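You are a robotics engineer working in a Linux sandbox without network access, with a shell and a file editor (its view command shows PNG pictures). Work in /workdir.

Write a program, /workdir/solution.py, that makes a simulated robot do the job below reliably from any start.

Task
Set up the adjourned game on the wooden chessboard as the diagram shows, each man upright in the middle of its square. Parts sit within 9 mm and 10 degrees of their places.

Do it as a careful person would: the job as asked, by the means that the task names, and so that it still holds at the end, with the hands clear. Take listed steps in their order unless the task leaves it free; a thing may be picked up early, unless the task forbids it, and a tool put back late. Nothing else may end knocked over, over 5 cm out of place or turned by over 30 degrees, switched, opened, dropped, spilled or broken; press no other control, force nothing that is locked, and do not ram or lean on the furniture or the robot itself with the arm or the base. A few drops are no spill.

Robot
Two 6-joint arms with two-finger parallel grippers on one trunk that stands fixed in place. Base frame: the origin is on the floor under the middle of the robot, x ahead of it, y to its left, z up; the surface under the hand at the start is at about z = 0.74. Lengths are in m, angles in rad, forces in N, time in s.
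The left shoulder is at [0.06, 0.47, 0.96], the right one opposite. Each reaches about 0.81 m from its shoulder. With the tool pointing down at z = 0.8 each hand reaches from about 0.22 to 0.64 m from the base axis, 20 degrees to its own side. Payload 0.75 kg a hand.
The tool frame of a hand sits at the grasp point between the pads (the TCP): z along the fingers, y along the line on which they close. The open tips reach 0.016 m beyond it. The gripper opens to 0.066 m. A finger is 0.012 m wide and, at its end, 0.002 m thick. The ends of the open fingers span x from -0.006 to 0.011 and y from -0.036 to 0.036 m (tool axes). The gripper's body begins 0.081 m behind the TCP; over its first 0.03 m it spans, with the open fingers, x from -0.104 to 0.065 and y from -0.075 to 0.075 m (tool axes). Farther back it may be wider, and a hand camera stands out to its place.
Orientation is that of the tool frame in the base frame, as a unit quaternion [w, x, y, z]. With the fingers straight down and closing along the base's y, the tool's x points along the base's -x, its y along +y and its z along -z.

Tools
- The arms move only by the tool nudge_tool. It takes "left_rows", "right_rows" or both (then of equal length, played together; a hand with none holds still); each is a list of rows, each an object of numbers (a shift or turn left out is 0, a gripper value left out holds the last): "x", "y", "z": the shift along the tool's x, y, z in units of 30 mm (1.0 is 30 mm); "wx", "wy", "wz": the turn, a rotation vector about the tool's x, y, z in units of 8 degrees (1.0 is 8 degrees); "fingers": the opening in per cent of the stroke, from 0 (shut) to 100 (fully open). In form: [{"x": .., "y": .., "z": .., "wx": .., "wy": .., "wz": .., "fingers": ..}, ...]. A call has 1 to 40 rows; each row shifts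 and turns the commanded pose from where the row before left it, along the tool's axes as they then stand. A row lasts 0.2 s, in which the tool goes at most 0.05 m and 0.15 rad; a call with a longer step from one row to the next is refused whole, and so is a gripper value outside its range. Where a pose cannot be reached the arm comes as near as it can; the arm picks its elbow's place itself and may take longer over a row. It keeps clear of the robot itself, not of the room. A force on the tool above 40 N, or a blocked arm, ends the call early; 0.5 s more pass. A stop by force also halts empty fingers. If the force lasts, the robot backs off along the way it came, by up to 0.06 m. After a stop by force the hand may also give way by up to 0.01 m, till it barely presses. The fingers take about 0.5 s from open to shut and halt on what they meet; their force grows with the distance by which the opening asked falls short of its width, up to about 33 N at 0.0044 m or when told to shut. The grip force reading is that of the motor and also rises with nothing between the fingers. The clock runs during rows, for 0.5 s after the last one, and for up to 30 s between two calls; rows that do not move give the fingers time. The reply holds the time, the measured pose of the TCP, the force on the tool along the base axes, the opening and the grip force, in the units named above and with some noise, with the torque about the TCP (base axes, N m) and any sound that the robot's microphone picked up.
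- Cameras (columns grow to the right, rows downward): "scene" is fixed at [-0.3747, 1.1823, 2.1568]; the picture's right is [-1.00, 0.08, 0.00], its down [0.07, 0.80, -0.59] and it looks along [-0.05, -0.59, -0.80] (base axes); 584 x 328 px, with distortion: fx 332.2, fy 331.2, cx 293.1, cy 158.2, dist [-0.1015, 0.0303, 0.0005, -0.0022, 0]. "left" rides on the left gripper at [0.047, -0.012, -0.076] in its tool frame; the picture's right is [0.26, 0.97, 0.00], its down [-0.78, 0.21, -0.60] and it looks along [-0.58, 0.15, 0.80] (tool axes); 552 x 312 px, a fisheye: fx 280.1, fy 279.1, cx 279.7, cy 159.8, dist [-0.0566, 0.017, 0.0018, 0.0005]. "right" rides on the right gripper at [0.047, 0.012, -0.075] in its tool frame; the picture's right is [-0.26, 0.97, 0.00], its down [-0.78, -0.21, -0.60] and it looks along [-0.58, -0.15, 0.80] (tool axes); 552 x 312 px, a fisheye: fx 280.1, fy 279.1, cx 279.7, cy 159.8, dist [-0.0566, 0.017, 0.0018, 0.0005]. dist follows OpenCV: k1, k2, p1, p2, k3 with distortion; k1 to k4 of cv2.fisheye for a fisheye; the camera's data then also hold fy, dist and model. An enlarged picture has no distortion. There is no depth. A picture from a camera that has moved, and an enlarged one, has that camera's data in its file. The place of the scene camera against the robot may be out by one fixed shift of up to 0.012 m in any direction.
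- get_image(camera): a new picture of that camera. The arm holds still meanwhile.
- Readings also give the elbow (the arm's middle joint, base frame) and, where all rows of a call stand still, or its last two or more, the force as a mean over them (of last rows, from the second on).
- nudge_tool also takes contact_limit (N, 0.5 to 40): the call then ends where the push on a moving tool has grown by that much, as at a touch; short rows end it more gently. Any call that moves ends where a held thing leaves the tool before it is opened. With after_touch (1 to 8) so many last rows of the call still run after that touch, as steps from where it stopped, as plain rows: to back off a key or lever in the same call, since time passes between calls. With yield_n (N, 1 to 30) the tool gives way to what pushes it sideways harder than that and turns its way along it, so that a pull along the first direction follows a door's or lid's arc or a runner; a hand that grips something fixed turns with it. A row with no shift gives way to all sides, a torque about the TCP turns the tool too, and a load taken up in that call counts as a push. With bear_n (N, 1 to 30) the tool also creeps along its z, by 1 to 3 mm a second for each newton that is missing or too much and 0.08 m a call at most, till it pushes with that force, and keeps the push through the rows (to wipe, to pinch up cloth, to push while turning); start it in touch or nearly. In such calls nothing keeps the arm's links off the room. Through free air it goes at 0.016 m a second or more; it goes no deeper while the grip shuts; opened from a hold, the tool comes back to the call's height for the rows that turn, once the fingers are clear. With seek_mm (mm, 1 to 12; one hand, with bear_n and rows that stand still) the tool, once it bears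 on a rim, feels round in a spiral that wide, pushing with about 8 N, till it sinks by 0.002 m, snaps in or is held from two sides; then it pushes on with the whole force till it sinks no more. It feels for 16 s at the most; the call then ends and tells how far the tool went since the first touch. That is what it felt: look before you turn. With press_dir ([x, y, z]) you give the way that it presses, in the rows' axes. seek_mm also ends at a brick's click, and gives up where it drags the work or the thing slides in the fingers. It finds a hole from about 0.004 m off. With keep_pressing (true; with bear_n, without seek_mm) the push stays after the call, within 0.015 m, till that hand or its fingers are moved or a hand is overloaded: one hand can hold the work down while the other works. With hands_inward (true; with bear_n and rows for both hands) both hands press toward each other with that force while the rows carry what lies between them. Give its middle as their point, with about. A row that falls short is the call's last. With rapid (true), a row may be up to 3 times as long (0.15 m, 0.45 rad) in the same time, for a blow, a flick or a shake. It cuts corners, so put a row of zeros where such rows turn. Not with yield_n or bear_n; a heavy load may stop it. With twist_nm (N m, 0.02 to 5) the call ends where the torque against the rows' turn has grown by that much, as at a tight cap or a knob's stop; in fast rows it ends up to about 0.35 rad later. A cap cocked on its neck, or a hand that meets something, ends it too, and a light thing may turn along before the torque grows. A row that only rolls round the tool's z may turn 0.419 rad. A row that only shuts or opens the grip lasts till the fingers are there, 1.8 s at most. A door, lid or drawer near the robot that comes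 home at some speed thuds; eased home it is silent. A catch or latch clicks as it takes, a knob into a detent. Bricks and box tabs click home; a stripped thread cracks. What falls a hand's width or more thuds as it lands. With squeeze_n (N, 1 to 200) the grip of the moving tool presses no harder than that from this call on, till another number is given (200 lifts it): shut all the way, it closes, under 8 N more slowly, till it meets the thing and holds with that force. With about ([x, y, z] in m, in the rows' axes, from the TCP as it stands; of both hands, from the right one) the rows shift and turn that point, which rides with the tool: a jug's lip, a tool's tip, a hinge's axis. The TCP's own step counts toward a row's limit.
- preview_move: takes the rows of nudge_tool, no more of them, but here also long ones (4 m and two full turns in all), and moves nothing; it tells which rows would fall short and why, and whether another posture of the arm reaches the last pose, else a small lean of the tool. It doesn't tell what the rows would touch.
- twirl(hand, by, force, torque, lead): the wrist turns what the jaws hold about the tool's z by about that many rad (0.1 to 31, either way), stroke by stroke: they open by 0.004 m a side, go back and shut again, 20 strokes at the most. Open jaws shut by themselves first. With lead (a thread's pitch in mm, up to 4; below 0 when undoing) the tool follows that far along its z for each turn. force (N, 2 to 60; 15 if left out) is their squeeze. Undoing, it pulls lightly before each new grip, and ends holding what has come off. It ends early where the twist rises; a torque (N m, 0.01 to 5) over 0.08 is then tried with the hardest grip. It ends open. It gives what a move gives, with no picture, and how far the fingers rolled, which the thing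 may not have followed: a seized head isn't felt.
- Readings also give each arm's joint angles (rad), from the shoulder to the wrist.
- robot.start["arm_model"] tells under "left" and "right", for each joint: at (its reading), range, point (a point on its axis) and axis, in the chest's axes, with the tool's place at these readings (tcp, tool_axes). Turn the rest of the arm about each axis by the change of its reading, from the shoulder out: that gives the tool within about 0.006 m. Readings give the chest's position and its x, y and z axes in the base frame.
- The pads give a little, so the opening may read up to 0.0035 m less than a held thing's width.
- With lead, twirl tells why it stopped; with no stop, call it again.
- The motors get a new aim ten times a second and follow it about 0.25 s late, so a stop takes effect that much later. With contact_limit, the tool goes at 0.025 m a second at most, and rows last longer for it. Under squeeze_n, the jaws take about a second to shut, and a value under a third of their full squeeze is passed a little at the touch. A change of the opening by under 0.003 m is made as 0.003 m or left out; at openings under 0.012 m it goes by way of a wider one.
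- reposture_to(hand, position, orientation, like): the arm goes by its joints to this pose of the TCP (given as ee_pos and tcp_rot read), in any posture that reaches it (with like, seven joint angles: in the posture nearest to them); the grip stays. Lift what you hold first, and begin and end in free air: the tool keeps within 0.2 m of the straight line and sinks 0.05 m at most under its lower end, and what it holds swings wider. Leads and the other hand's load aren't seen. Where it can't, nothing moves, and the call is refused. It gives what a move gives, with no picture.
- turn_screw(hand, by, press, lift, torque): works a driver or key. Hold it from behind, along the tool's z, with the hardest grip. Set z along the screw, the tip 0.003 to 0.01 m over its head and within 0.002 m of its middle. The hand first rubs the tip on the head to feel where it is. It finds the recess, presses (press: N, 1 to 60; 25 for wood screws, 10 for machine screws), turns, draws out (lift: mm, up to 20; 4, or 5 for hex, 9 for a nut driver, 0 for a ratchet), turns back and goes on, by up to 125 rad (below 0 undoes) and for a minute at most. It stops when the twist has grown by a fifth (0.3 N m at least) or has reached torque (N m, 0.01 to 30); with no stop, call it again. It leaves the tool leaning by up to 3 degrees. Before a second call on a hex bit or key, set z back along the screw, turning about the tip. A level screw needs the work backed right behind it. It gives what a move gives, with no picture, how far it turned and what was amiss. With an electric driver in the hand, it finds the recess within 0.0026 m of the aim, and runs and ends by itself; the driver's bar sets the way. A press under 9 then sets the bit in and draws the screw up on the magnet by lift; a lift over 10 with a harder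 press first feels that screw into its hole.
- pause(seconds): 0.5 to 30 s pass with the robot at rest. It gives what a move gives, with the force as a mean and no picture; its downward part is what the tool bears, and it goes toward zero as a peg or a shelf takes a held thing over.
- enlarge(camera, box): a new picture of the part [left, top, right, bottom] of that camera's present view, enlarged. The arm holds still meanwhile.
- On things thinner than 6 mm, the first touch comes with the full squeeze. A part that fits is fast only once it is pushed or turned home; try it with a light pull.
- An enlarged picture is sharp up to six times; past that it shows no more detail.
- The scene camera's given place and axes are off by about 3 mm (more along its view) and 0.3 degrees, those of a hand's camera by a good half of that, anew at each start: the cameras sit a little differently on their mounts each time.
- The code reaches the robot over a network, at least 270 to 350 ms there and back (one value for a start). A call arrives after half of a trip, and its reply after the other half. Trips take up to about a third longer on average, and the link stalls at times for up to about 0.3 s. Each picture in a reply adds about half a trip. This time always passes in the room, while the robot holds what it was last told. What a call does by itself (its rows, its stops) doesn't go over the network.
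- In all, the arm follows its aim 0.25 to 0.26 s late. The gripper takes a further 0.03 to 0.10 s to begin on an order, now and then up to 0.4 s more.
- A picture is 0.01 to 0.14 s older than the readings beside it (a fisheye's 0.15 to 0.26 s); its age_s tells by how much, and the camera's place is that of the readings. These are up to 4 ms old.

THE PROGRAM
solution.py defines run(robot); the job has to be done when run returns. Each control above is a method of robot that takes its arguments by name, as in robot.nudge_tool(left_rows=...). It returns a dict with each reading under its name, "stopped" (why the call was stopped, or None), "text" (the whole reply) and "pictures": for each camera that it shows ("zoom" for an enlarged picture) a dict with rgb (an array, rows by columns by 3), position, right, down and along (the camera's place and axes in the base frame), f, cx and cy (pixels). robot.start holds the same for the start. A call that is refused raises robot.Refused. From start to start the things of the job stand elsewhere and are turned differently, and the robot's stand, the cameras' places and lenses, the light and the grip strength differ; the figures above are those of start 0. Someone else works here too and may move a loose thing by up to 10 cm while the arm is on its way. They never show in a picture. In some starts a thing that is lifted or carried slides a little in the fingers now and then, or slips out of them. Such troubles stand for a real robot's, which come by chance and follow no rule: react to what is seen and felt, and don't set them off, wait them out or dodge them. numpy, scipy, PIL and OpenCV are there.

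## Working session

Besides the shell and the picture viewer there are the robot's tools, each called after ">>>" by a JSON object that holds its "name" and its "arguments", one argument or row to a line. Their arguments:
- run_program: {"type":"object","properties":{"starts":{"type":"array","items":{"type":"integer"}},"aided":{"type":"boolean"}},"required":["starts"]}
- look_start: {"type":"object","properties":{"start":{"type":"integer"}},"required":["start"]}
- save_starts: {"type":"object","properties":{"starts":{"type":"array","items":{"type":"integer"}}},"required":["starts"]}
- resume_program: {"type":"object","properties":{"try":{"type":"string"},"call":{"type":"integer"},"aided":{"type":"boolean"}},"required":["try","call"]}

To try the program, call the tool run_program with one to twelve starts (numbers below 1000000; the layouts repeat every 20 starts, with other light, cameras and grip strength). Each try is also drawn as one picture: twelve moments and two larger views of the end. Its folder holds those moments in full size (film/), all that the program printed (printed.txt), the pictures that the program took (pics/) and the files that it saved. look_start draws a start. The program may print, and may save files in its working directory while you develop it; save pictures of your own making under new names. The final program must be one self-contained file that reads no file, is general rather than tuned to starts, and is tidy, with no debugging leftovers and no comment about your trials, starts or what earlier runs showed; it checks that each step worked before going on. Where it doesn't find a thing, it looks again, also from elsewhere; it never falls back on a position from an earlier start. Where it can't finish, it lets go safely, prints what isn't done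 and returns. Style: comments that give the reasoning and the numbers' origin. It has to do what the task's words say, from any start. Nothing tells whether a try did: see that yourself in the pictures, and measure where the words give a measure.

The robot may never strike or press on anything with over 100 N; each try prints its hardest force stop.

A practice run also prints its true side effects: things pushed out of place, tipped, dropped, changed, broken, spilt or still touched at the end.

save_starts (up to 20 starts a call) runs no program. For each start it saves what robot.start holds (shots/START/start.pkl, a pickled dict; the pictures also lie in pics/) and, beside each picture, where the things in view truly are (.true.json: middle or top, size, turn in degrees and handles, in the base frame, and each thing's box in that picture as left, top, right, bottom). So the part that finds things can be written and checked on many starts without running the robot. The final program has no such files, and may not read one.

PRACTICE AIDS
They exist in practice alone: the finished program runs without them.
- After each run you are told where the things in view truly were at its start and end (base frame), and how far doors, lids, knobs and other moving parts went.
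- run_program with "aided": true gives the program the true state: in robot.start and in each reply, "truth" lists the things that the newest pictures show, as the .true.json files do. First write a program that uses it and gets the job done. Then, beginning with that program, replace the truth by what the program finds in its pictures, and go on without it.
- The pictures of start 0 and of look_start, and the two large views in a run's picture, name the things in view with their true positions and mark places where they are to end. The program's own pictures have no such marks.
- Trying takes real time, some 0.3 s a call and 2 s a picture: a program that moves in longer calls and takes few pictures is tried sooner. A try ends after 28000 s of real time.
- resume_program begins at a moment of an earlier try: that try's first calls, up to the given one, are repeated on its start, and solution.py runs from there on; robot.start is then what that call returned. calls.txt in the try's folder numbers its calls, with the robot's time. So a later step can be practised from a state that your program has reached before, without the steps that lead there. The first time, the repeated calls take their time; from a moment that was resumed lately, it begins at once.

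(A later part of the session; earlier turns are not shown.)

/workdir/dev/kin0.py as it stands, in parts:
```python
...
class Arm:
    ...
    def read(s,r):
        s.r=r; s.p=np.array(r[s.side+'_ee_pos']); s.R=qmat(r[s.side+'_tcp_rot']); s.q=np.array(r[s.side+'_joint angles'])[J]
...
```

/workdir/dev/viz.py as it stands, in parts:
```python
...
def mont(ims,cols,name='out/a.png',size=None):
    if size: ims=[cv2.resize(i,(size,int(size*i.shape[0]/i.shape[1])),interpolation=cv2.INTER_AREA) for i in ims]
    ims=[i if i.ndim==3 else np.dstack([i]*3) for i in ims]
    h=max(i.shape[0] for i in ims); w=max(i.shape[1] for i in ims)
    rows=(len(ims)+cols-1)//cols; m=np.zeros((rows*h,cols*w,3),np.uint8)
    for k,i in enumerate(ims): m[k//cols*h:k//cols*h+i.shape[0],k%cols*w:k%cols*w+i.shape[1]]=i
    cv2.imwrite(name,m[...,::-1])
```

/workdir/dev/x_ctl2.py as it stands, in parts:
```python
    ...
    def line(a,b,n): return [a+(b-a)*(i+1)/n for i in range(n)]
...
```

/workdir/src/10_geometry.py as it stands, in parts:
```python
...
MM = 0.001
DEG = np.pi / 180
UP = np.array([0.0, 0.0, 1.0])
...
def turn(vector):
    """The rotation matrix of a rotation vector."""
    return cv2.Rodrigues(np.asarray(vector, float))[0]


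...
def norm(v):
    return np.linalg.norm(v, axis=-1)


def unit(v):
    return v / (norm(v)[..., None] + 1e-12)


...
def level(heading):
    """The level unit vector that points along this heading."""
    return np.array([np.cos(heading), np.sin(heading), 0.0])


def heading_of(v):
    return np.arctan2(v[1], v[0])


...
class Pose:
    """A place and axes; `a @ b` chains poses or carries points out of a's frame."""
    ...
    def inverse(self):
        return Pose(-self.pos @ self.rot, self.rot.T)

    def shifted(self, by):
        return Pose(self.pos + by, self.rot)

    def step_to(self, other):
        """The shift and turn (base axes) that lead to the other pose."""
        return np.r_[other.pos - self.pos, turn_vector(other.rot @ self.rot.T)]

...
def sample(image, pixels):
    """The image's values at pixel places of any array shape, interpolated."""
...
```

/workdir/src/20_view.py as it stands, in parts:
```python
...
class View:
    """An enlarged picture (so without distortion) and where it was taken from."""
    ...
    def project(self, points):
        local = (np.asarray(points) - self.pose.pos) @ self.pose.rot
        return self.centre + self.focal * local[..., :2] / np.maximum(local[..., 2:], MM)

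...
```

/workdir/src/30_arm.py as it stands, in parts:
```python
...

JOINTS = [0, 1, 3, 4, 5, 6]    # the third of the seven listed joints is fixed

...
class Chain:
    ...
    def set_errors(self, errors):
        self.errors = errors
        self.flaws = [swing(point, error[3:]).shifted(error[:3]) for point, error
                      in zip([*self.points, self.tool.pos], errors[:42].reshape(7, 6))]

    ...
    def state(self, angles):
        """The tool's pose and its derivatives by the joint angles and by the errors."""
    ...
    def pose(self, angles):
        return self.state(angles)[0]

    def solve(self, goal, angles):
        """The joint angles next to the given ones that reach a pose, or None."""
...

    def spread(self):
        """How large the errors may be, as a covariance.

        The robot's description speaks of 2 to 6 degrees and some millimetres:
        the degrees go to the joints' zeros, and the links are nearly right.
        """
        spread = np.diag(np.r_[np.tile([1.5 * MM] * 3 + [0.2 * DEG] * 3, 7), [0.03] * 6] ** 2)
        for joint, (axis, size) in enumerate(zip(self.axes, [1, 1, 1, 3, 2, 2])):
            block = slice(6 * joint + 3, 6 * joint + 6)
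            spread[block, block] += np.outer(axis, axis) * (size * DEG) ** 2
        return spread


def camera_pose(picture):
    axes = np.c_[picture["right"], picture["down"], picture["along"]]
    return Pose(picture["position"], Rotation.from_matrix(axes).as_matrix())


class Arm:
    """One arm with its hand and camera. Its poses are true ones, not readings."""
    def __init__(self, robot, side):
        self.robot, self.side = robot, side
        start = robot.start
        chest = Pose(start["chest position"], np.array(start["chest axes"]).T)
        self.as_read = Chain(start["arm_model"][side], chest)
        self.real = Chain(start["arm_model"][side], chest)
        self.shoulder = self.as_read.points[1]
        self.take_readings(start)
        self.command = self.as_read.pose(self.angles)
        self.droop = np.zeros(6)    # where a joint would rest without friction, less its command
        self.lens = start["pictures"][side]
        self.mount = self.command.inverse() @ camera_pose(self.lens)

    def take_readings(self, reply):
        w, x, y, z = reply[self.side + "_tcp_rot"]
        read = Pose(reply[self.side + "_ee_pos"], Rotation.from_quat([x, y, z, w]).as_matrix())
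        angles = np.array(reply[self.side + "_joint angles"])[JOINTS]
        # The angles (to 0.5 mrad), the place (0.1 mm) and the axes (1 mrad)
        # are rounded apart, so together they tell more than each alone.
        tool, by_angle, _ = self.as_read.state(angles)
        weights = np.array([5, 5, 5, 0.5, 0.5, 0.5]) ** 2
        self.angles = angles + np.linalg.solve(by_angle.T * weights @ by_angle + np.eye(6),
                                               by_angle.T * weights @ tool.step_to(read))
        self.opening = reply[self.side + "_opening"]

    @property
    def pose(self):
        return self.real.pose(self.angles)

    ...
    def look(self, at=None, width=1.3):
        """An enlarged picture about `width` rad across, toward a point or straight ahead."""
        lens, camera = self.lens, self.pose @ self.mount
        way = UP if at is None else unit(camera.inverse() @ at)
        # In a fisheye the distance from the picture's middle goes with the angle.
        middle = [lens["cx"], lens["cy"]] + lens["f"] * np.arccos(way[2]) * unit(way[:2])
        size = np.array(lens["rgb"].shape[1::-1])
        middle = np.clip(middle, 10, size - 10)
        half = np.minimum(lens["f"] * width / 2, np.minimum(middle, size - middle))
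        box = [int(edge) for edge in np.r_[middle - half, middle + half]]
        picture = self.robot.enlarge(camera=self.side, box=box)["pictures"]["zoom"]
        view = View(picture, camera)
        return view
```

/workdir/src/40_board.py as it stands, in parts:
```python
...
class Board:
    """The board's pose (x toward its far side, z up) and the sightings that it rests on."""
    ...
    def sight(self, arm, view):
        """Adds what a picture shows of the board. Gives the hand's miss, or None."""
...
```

View /workdir/out/a.png

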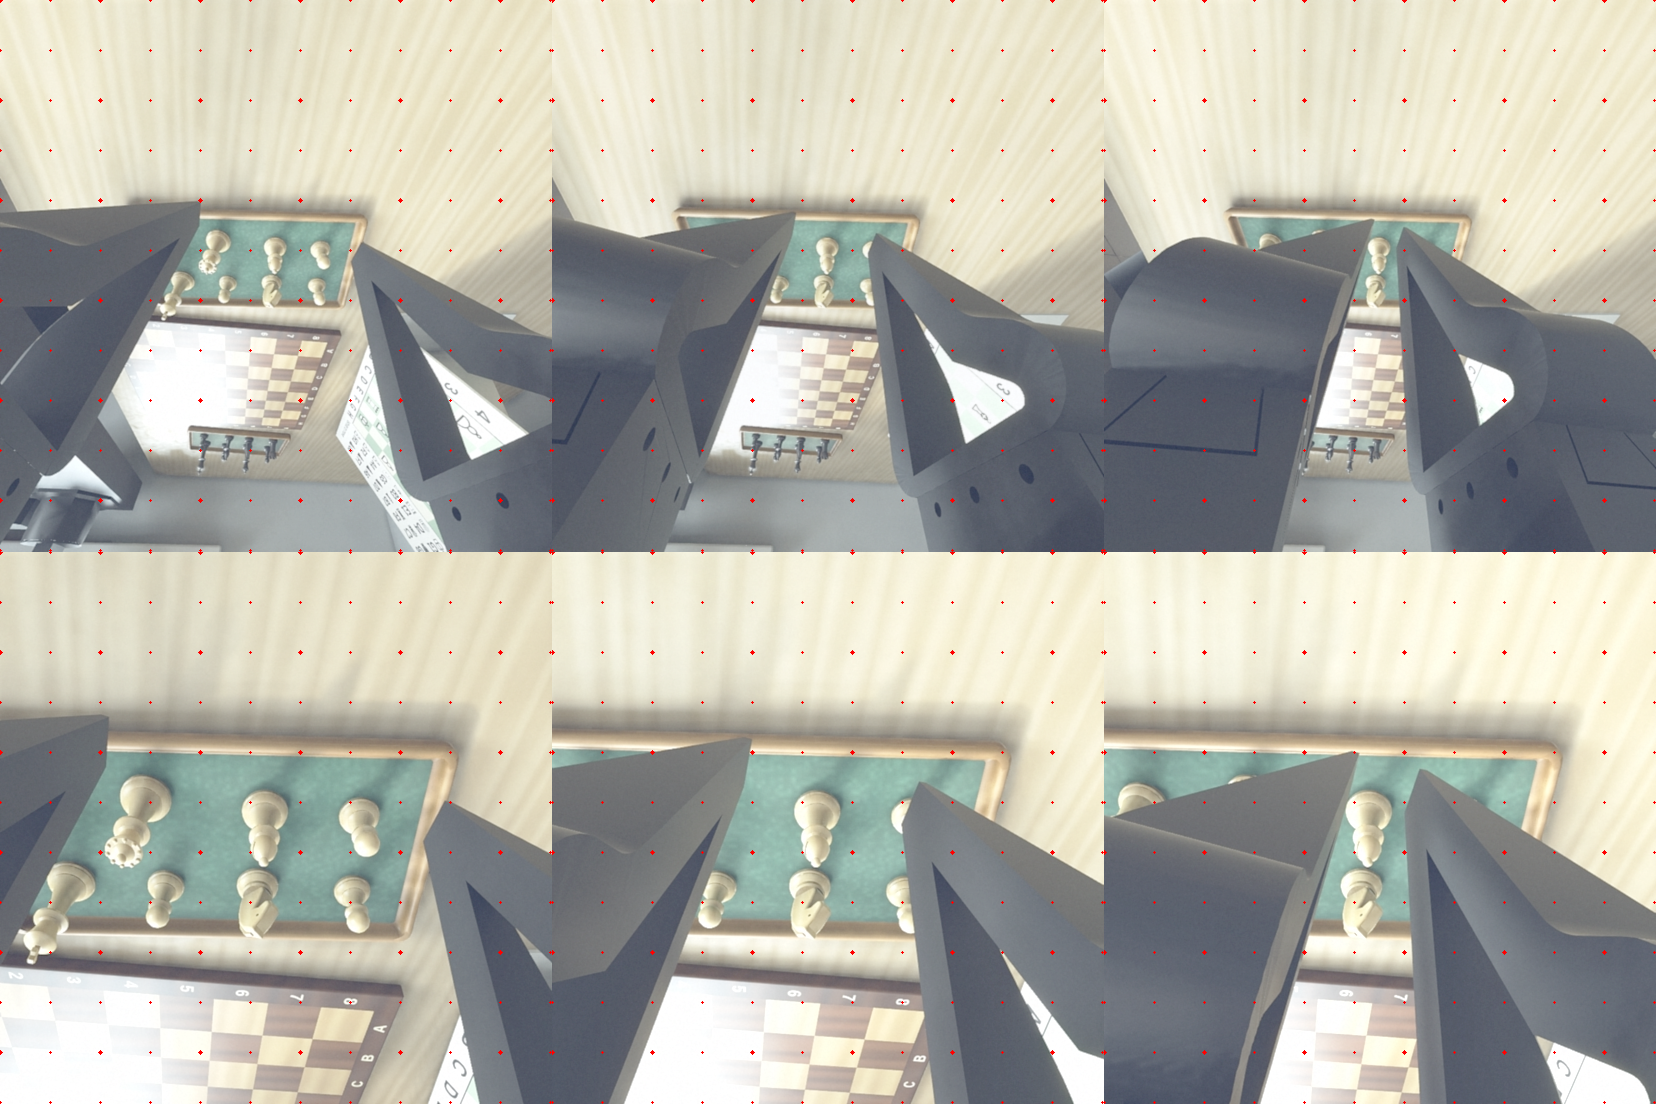

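```bash
cd /workdir; python3 - <<'E'
import re
s=open('src/30_arm.py').read()
s=s.replace('''        self.mount = self.command.inverse() @ camera_pose(self.lens)
''','''        told = camera_pose(self.lens)
        self.told_mount = Pose(CAMERA_AT * [1, -np.sign(self.shoulder[1]), 1],
                               self.as_read.tool.rot.T @ told.rot)
        # The camera's told place is out by one fixed shift along the base axes.
        self.told_shift = told.pos - (self.command @ self.told_mount).pos
        self.mount = self.told_mount
''')
s=s.replace('''        tool, by_angle, _ = self.as_read.state(angles)
        weights = np.array([5, 5, 5, 0.5, 0.5, 0.5]) ** 2
        self.angles = angles + np.linalg.solve(by_angle.T * weights @ by_angle + np.eye(6),
                                               by_angle.T * weights @ tool.step_to(read))
        self.opening = reply[self.side + "_opening"]
''','''        self.angles = self.as_read.drawn_to(angles, read, 5, 0.5)
        self.opening = reply[self.side + "_opening"]
''')
s=s.replace('''    def spread(self):''','''    def drawn_to(self, angles, pose, by_place, by_axes):
        """Joint angles between the given ones and those of a pose, weighted against 1."""
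        tool, by_angle, _ = self.state(angles)
        weighted = by_angle.T * np.repeat([by_place, by_axes], 3) ** 2
        return angles + np.linalg.solve(weighted @ by_angle + np.eye(6), weighted @ tool.step_to(pose))

    def spread(self):''')
s=s.replace('''        view = View(picture, camera)
        return view
''','''        return self.view_of(picture)

    def view_of(self, picture):
        told = camera_pose(picture).shifted(-self.told_shift) @ self.told_mount.inverse()
        self.angles = self.as_read.drawn_to(self.angles, told, 20, 20)
        view = View(picture, self.pose @ self.mount)
        return view
''')
s=s.replace('''JOINTS = [0''','''CAMERA_AT = np.array([47.15, 12.4, -75.55]) * MM    # the right one's, in its tool frame
JOINTS = [0''')
open('src/30_arm.py','w').write(s)
E
cat > dev/load.py <<'E'
import pickle,sys,glob,time
sys.path.insert(0,'/workdir/dev'); from viz import *
exec(compile(''.join(open(f).read() for f in sorted(glob.glob('/workdir/src/*.py'))),'all','exec'))
np.set_printoptions(precision=1,suppress=True,linewidth=200,floatmode='fixed',sign=' ')
def load(path):
    d=pickle.load(open(path+'/log.pkl','rb'))
    class R: start=d['start']
    arms={s:Arm(R,s) for s in('left','right')}; B=Board(list(arms.values())); B.pose=Pose(*d['board'])
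    for s,A in arms.items():
        A.real.set_errors(d['err'][s])
    def view(e):
        A=arms[e['side']]; A.angles=e['q']; A.opening=e['op']; return A.view_of(e['pic'])
    for e in d['log']:
        if e['tag'] in('find','cal','diagram','tray'): B.sight(arms[e['side']],view(e))
    b=[t for t in d['truth'] if 'board' in t['name']][0]
    W=B.pose@Pose(b['centre'][:2]+[0.753],turn(UP*(b['yaw']+90)*DEG)).inverse()
    return d,arms,B,W,view
E
cat > dev/an8.py <<'E'
exec(open('dev/load.py').read())
d,arms,B,W,view=load('runs/005_start1')
def grid(im,x0,y0,sc,step):
    im=np.ascontiguousarray((255*(im.clip(0,255)/255.)**0.6).astype(np.uint8)); o=im.copy()
    for v in range(-200,200,step):
        c=(255,0,0) if v%(2*step)==0 else (255,255,0)
        x=int(round((v-x0)*sc)); y=int(round((y0-v)*sc)); cv2.line(o,(x,0),(x,2000),c,1); cv2.line(o,(0,y),(2000,y),c,1)
    im=cv2.addWeighted(im,.7,o,.3,0)
    for v in range(-200,200,2*step):
        cv2.putText(im,str(v),(int((v-x0)*sc),12),0,.4,(255,0,0)); cv2.putText(im,str(v),(0,int((y0-v)*sc)),0,.4,(255,0,0))
    return im
if __name__=='__main__':
  ims=[]
  P=[e for e in d['log'] if e['tag']=='fingers' and e['side']=='left']
  for e,sg in ((P[4],1),(P[0],1),(P[2],1)):
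    v=view(e); v.pose=arms['left'].mount.shifted([-.0014,.0003,.0028])
    z,x=np.mgrid[25:-95:-.2,-50:50:.2]; ims.append(grid(sample(v.rgb,v.project(np.stack([x*MM,0*x+sg*e['op']/2,z*MM],-1))),-50,25,5,5))
  mont(ims,3)
E
python3 dev/an8.py
```

```text
(no output)
```

View /workdir/out/a.png

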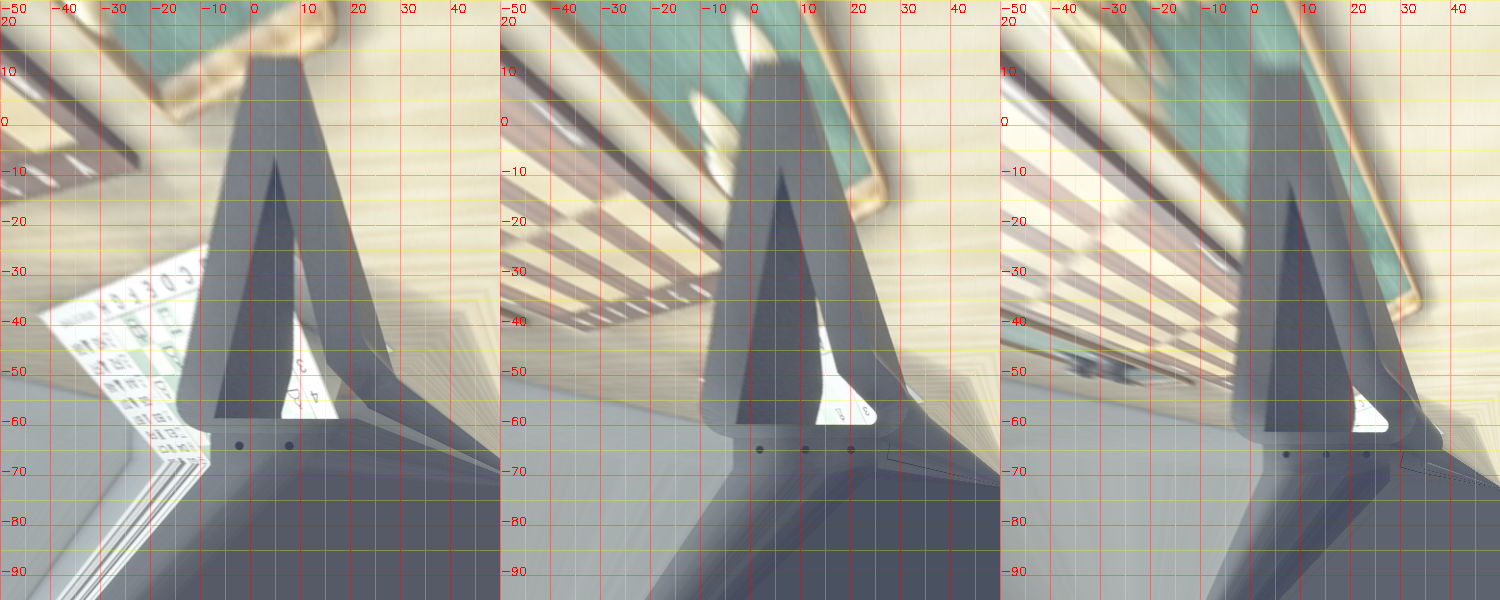

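```bash
cd /workdir; cat > dev/an9.py <<'E'
__name__='x'; exec(open('dev/an8.py').read())
M=arms['left'].mount.shifted([-.0014,.0003,.0028])
def ray(px,op,sg,f=237.7,c=(277.4,276.3)):
    r=M.rot@np.r_[(np.array(px)-c)/f,1]; o=M.pos*1e3; m=np.array([1,sg,1]); return o*m-[0,op/2,0],r*m
obs=[((362,242),(500,317),65.9,1),((324,233),(473,317),33,1),((242,212),(93,237),33,-1),((268,219),(151,251),12,-1),((200,202),(0,213),65.9,-1),((300,227),(418,310),12,1)]
for z in (16,0,-20,-40,-50):
    A=[];b=[]
    for p,q,op,sg in obs:
        o,r=ray(p,op,sg); n=unit(np.cross(r,ray(q,op,sg)[1])); A.append(n[:2]); b.append(n@o-n[2]*z)
    x=np.linalg.lstsq(np.array(A),b); print(z,x[0],x[1])
ims=[]
for run,picks in (('runs/005_start14',[('side white wooden queen',0),('side white wooden bishop',0),('side white wooden pawn',2),('side white wooden knight',0)]),):
    d,arms,B,W,view=load(run); print((W@[.42,-.12,.753])*1e3)
    for tag,k in picks:
        e=[e for e in d['log'] if e['tag']==tag][k]; v=view(e); t=[t for t in d['truth'] if t['name']==tag[5:]][k]
        c=W@(t['centre'][:2]+[0.7447]); h=heading_of(c-v.pose.pos); print(tag,np.degrees(h),t['yaw'],np.degrees(np.arcsin(unit(v.pose.pos-c)[2])),norm(v.pose.pos-c))
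        u=level(h-np.pi/2) if 'knight' not in tag else level(t['yaw']*DEG)
        z,x=np.mgrid[68:-8:-1/12,-16:16:1/12]; ims.append(grid(sample(v.rgb,v.project(c+x[...,None]*MM*u+z[...,None]*MM*UP)),-16,68,12,2))
mont(ims,4)
for s in (1,14,15):
    d=pickle.load(open(f'runs/005_start{s}/log.pkl','rb')); print(s,len([e for e in d['log'] if e['tag'].startswith('side')]))
E
python3 dev/an9.py
```

```text
16 [ 9.1 -1.2] [ 0.3]
0 [ 12.2   5.7] [ 0.2]
-20 [ 16.2  14.4] [ 0.7]
-40 [ 20.1  23.0] [ 2.2]
-50 [ 22.0  27.3] [ 3.2]
[ 417.8 -122.4  754.5]
side white wooden queen -69.53282450758132 111.0 35.63009608666669 0.1778988573375945
side white wooden bishop -51.90844821317587 -146.0 29.59754095517603 0.20981461508383917
side white wooden pawn -42.028978796933366 -160.0 25.31536768488264 0.2423532255345292
side white wooden knight -60.94291121878109 35.0 25.0791988825418 0.2444943931959045
1 15
14 15
15 15
```

View /workdir/out/a.png

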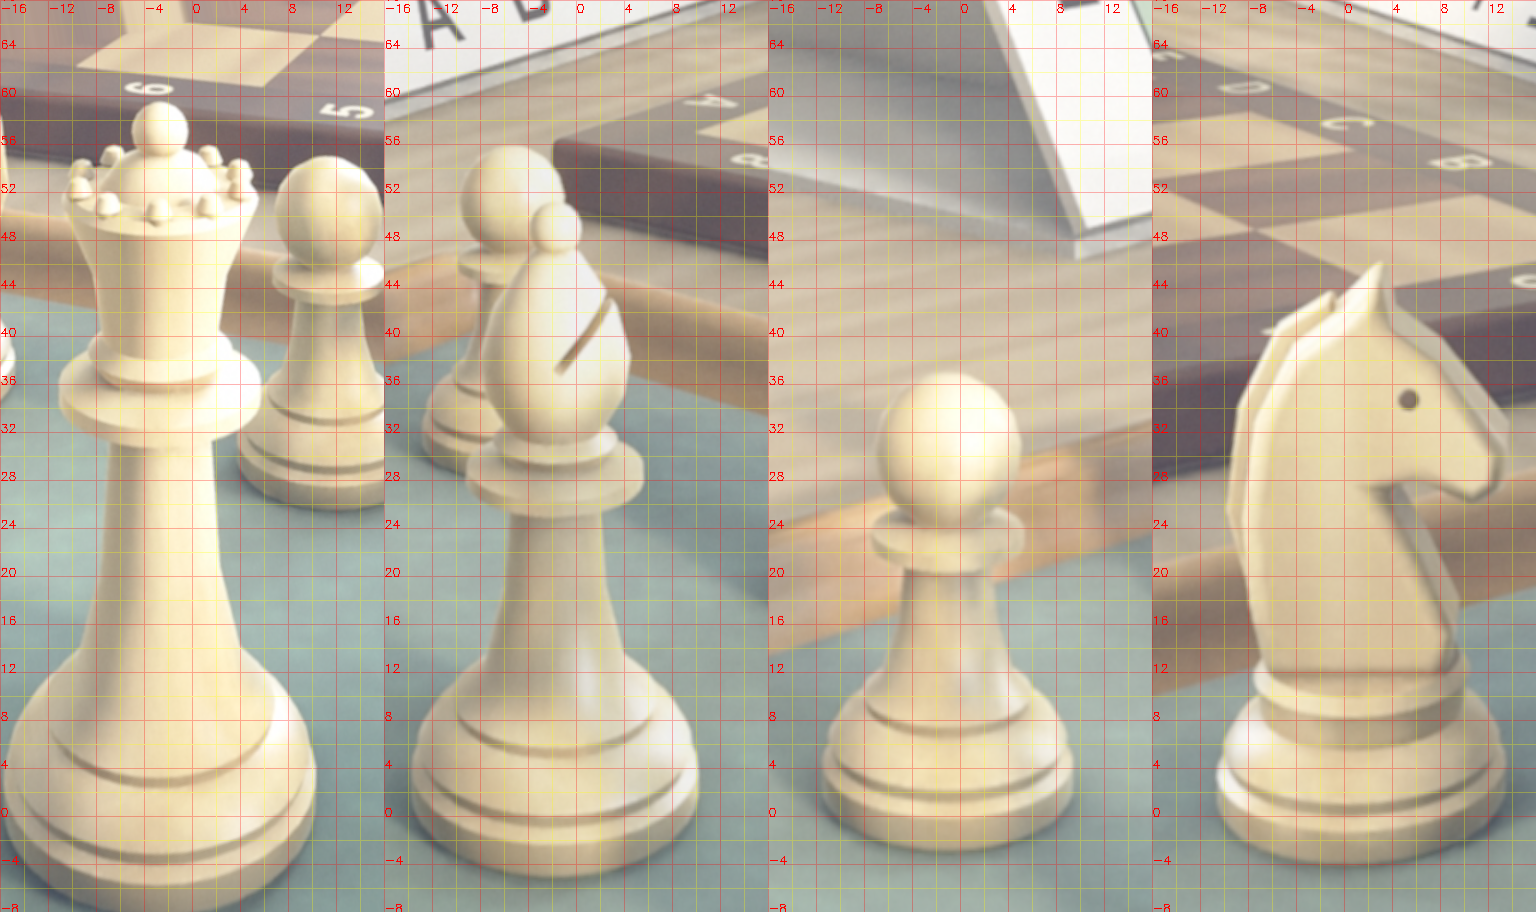

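```bash
cd /workdir && ls && ls src dev runs && wc -l src/*.py && cat src/10_geometry.py src/20_view.py
```

```text
dev
out
pics
runs
shots
solution.py
src
start0
dev:
an1.py
an2.py
an3.py
an4.py
an5.py
an6.py
an7.py
an8.py
an9.py
kin0.py
lat0.py
list.py
load.py
mont.py
viz.py
x_collect.py
x_ctl.py
x_ctl2.py

runs:
002_start10
003_start0
004_start1
004_start13
004_start2
005_start1
005_start10
005_start14
005_start15
006_start3
006_start7
007_start3

src:
10_geometry.py
20_view.py
30_arm.py
40_board.py
  105 src/10_geometry.py
  137 src/20_view.py
  220 src/30_arm.py
   93 src/40_board.py
  555 total
import itertools

import cv2
import numpy as np
from scipy import ndimage, optimize
from scipy.spatial.transform import Rotation

MM = 0.001
DEG = np.pi / 180
UP = np.array([0.0, 0.0, 1.0])


class Trouble(Exception):
    """A step did not work; the text tells what was seen or felt."""


# ---------------------------------------------------------------------------
# Geometry
# ---------------------------------------------------------------------------

def turn(vector):
    """The rotation matrix of a rotation vector."""
    return cv2.Rodrigues(np.asarray(vector, float))[0]


def turn_vector(rot):
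    return Rotation.from_matrix(rot).as_rotvec()


def norm(v):
    return np.linalg.norm(v, axis=-1)


def unit(v):
    return v / (norm(v)[..., None] + 1e-12)


def wrap(angle):
    return (angle + np.pi) % (2 * np.pi) - np.pi


def level(heading):
    """The level unit vector that points along this heading."""
    return np.array([np.cos(heading), np.sin(heading), 0.0])


def heading_of(v):
    return np.arctan2(v[1], v[0])


def hand_axes(heading, lean):
    """Tool axes with the fingers closing along a level line.

    The hand's camera faces along the heading, and the fingertips swing that
    way from straight down by the lean.
    """
    return turn(UP * heading) @ turn([0, -lean, 0]) @ np.diag([-1.0, 1.0, -1.0])


class Pose:
    """A place and axes; `a @ b` chains poses or carries points out of a's frame."""

    def __init__(self, pos=(0, 0, 0), rot=np.eye(3)):
        self.pos, self.rot = np.array(pos, float), np.array(rot, float)

    def __matmul__(self, other):
        if isinstance(other, Pose):
            return Pose(self @ other.pos, self.rot @ other.rot)
        return np.asarray(other, float) @ self.rot.T + self.pos

    def inverse(self):
        return Pose(-self.pos @ self.rot, self.rot.T)

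    def shifted(self, by):
        return Pose(self.pos + by, self.rot)

    def step_to(self, other):
        """The shift and turn (base axes) that lead to the other pose."""
        return np.r_[other.pos - self.pos, turn_vector(other.rot @ self.rot.T)]

    def stepped(self, step):
        return Pose(self.pos + step[:3], turn(step[3:]) @ self.rot)


def swing(point, vector):
    """The motion that turns by a rotation vector about a point."""
    rot = turn(vector)
    return Pose(point - rot @ point, rot)


def sample(image, pixels):
    """The image's values at pixel places of any array shape, interpolated."""
    flat = np.asarray(pixels, np.float32).reshape(-1, 2)
    table = np.zeros((len(flat) // 256 + 1, 256, 2), np.float32)
    table.reshape(-1, 2)[:len(flat)] = flat
    values = cv2.remap(image, table, None, cv2.INTER_LINEAR, borderMode=cv2.BORDER_REPLICATE)
    channels = image.shape[2:]
    return values.reshape(-1, *channels)[:len(flat)].reshape(np.shape(pixels)[:-1] + channels)


def mapped(homography, points):
    full = np.asarray(points, float) @ homography[:, :2].T + homography[:, 2]
    return full[..., :2] / full[..., 2:]


# ---------------------------------------------------------------------------
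# Pictures and chequered patterns in them
# ---------------------------------------------------------------------------

class View:
    """An enlarged picture (so without distortion) and where it was taken from."""

    def __init__(self, picture, pose):
        self.rgb = np.asarray(picture["rgb"], np.float32)
        self.gray = self.rgb.mean(axis=2)
        self.focal = picture["f"]
        self.centre = np.array([picture["cx"], picture["cy"]])
        self.pose = pose
        # 1 where the picture shows the room, 0 at its rim and on the fingers.
        self.clear = np.zeros(self.gray.shape, np.float32)
        self.clear[3:-3, 3:-3] = 1

    def project(self, points):
        local = (np.asarray(points) - self.pose.pos) @ self.pose.rot
        return self.centre + self.focal * local[..., :2] / np.maximum(local[..., 2:], MM)

    def on_level(self, pixels, z):
        """Where the rays through these pixels meet the level plane at height z."""
        flat = (np.asarray(pixels) - self.centre) / self.focal
        rays = flat @ self.pose.rot[:, :2].T + self.pose.rot[:, 2]
        return self.pose.pos + rays * (z - self.pose.pos[2]) / np.minimum(rays[..., 2:], -1e-3)

    def shows(self, points):
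        return sample(self.clear, self.project(points)) > 0.99

    def hide(self, corners):
        """Marks what the convex body with these corners covers as not seen."""
        pixels = np.clip(self.project(corners), -2e4, 2e4).astype(np.int32)
        cv2.fillConvexPoly(self.clear, cv2.convexHull(pixels), 0)

    def plane_pose(self, points, pixels):
        """The pose, in the camera's frame, of a plane with these points on it."""
        lens = np.array([[self.focal, 0, self.centre[0]], [0, self.focal, self.centre[1]], [0, 0, 1]])
        points = np.c_[points, np.zeros(len(points))]
        _, rot, pos = cv2.solvePnP(points, pixels, lens, None, flags=cv2.SOLVEPNP_SQPNP)
        rot, pos = cv2.solvePnPRefineLM(points, pixels, lens, None, rot, pos)
        return Pose(pos[:, 0], turn(rot))


def find_crossings(gray):
    """Points where four squares meet: their pixels and the two edges' directions."""
    blurred = cv2.GaussianBlur(gray, (0, 0), 2.0)
    xx, yy, xy = (cv2.Sobel(blurred, cv2.CV_32F, *order) for order in ((2, 0), (0, 2), (1, 1)))
    saddle = np.sqrt(np.maximum(xy * xy - xx * yy, 0))[6:-6, 6:-6]
    rows, columns = np.nonzero((saddle == cv2.dilate(saddle, np.ones((7, 7)))) & (saddle > 0.8))
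    strongest = np.argsort(-saddle[rows, columns])[:2500]
    if len(strongest) == 0:
        return np.zeros((3, 0, 2))
    soft = cv2.GaussianBlur(gray, (0, 0), 1.0)
    pixels = np.float32(np.c_[columns, rows][strongest, None] + 6)
    until = (cv2.TERM_CRITERIA_COUNT + cv2.TERM_CRITERIA_EPS, 20, 0.01)
    pixels = cv2.cornerSubPix(soft, pixels, (4, 4), (-1, -1), until)[:, 0].astype(float)
    # A ring round a true crossing looks the same after half a turn, and
    # changes once from dark to light in that half.
    angles = np.arange(32) * np.pi / 16
    ring = sample(soft, pixels[:, None] + 5 * np.c_[np.cos(angles), np.sin(angles)])
    even, odd = ring[:, :16] + ring[:, 16:], ring[:, :16] - ring[:, 16:]
    even -= (even.max(axis=1, keepdims=True) + even.min(axis=1, keepdims=True)) / 2
    after = np.roll(even, -1, axis=1)
    rises, falls = (even <= 0) & (after > 0), (even > 0) & (after <= 0)
    contrast = even.std(axis=1)
    good = (norm(odd) / 4 < 0.35 * contrast) & (rises.sum(axis=1) == 1) & (contrast > 3)
    edges = []
    for change in (rises, falls):
        at = np.arange(len(pixels)), change.argmax(axis=1)
        angle = (at[1] + even[at] / (even[at] - after[at] + 1e-9)) * np.pi / 16
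        edges.append(np.c_[np.cos(angle), np.sin(angle)][good])
    return pixels[good], edges[0], edges[1]


def first_square(seed, pixels, edges, free):
    """Four crossings round one square, anticlockwise as seen, or None."""
    offsets = pixels - pixels[seed]
    lengths, ways = norm(offsets), unit(offsets)
    near = []
    for own, other in (edges, edges[::-1]):
        # The next crossing along an edge has its dark and light sides swapped.
        fits = (np.abs(ways @ own[seed]) > 0.985) & (np.abs((ways * other).sum(axis=1)) > 0.985)
        choice = np.flatnonzero(fits & free & (lengths > 9))
        if len(choice) == 0:
            return None
        near.append(choice[lengths[choice].argmin()])
    if np.linalg.det(offsets[near]) > 0:
        near.reverse()
    misses = norm(offsets - offsets[near].sum(axis=0))
    corners = [seed, *near, misses.argmin()]
    if misses.min() > 0.3 * lengths[near].min() or len(set(corners)) < 4:
        return None
    return dict(zip([(0, 0), (1, 0), (0, 1), (1, 1)], corners))


def find_chequers(gray):
    """Each chequered patch as (whole-number places on its grid, pixels), largest first."""
    pixels, *edges = find_crossings(gray)
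    free = np.ones(len(pixels), bool)
    patches = []
    for seed in range(len(pixels)):
        members = first_square(seed, pixels, edges, free) if free[seed] else None
        while members:
            places, chosen = np.array(list(members), float), list(members.values())
            # Crossings are found to 0.1 px; one that is 0.8 px off is a stray.
            method = cv2.RANSAC if len(chosen) >= 9 else 0
            homography, kept = cv2.findHomography(places, pixels[chosen], method, 0.8)
            if homography is None or abs(np.linalg.det(homography)) < 1e-6:
                break
            exact = mapped(np.linalg.inv(homography), pixels)
            whole = np.rint(exact)
            beside = np.abs(whole[:, None] - places).max(axis=2).min(axis=1) <= (2 if method else 1)
            fits = free & beside & (np.abs(exact - whole).max(axis=1) < (0.06 if method else 0.1))
            grown = {**{tuple(whole[i]): i for i in np.flatnonzero(fits)}, **members}
            if len(grown) == len(members):
                kept = kept[:, 0] > 0
                if method and kept.sum() >= 9:
                    patches.append((places[kept], pixels[chosen][kept]))
                    free[chosen] = False
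                break
            members = grown
    return sorted(patches, key=lambda patch: -len(patch[0]))


def grid_middle(places):
    """The middle one of a chessboard's 7 x 7 crossings, if the patch spans them all."""
    middle = []
    for along in places.T:
        lines, counts = np.unique(along, return_counts=True)
        lines = lines[counts >= 2]
        if len(lines) == 0 or np.ptp(lines) != 6:
            return None
        middle.append(lines[0] + 3)
    return np.array(middle)
```

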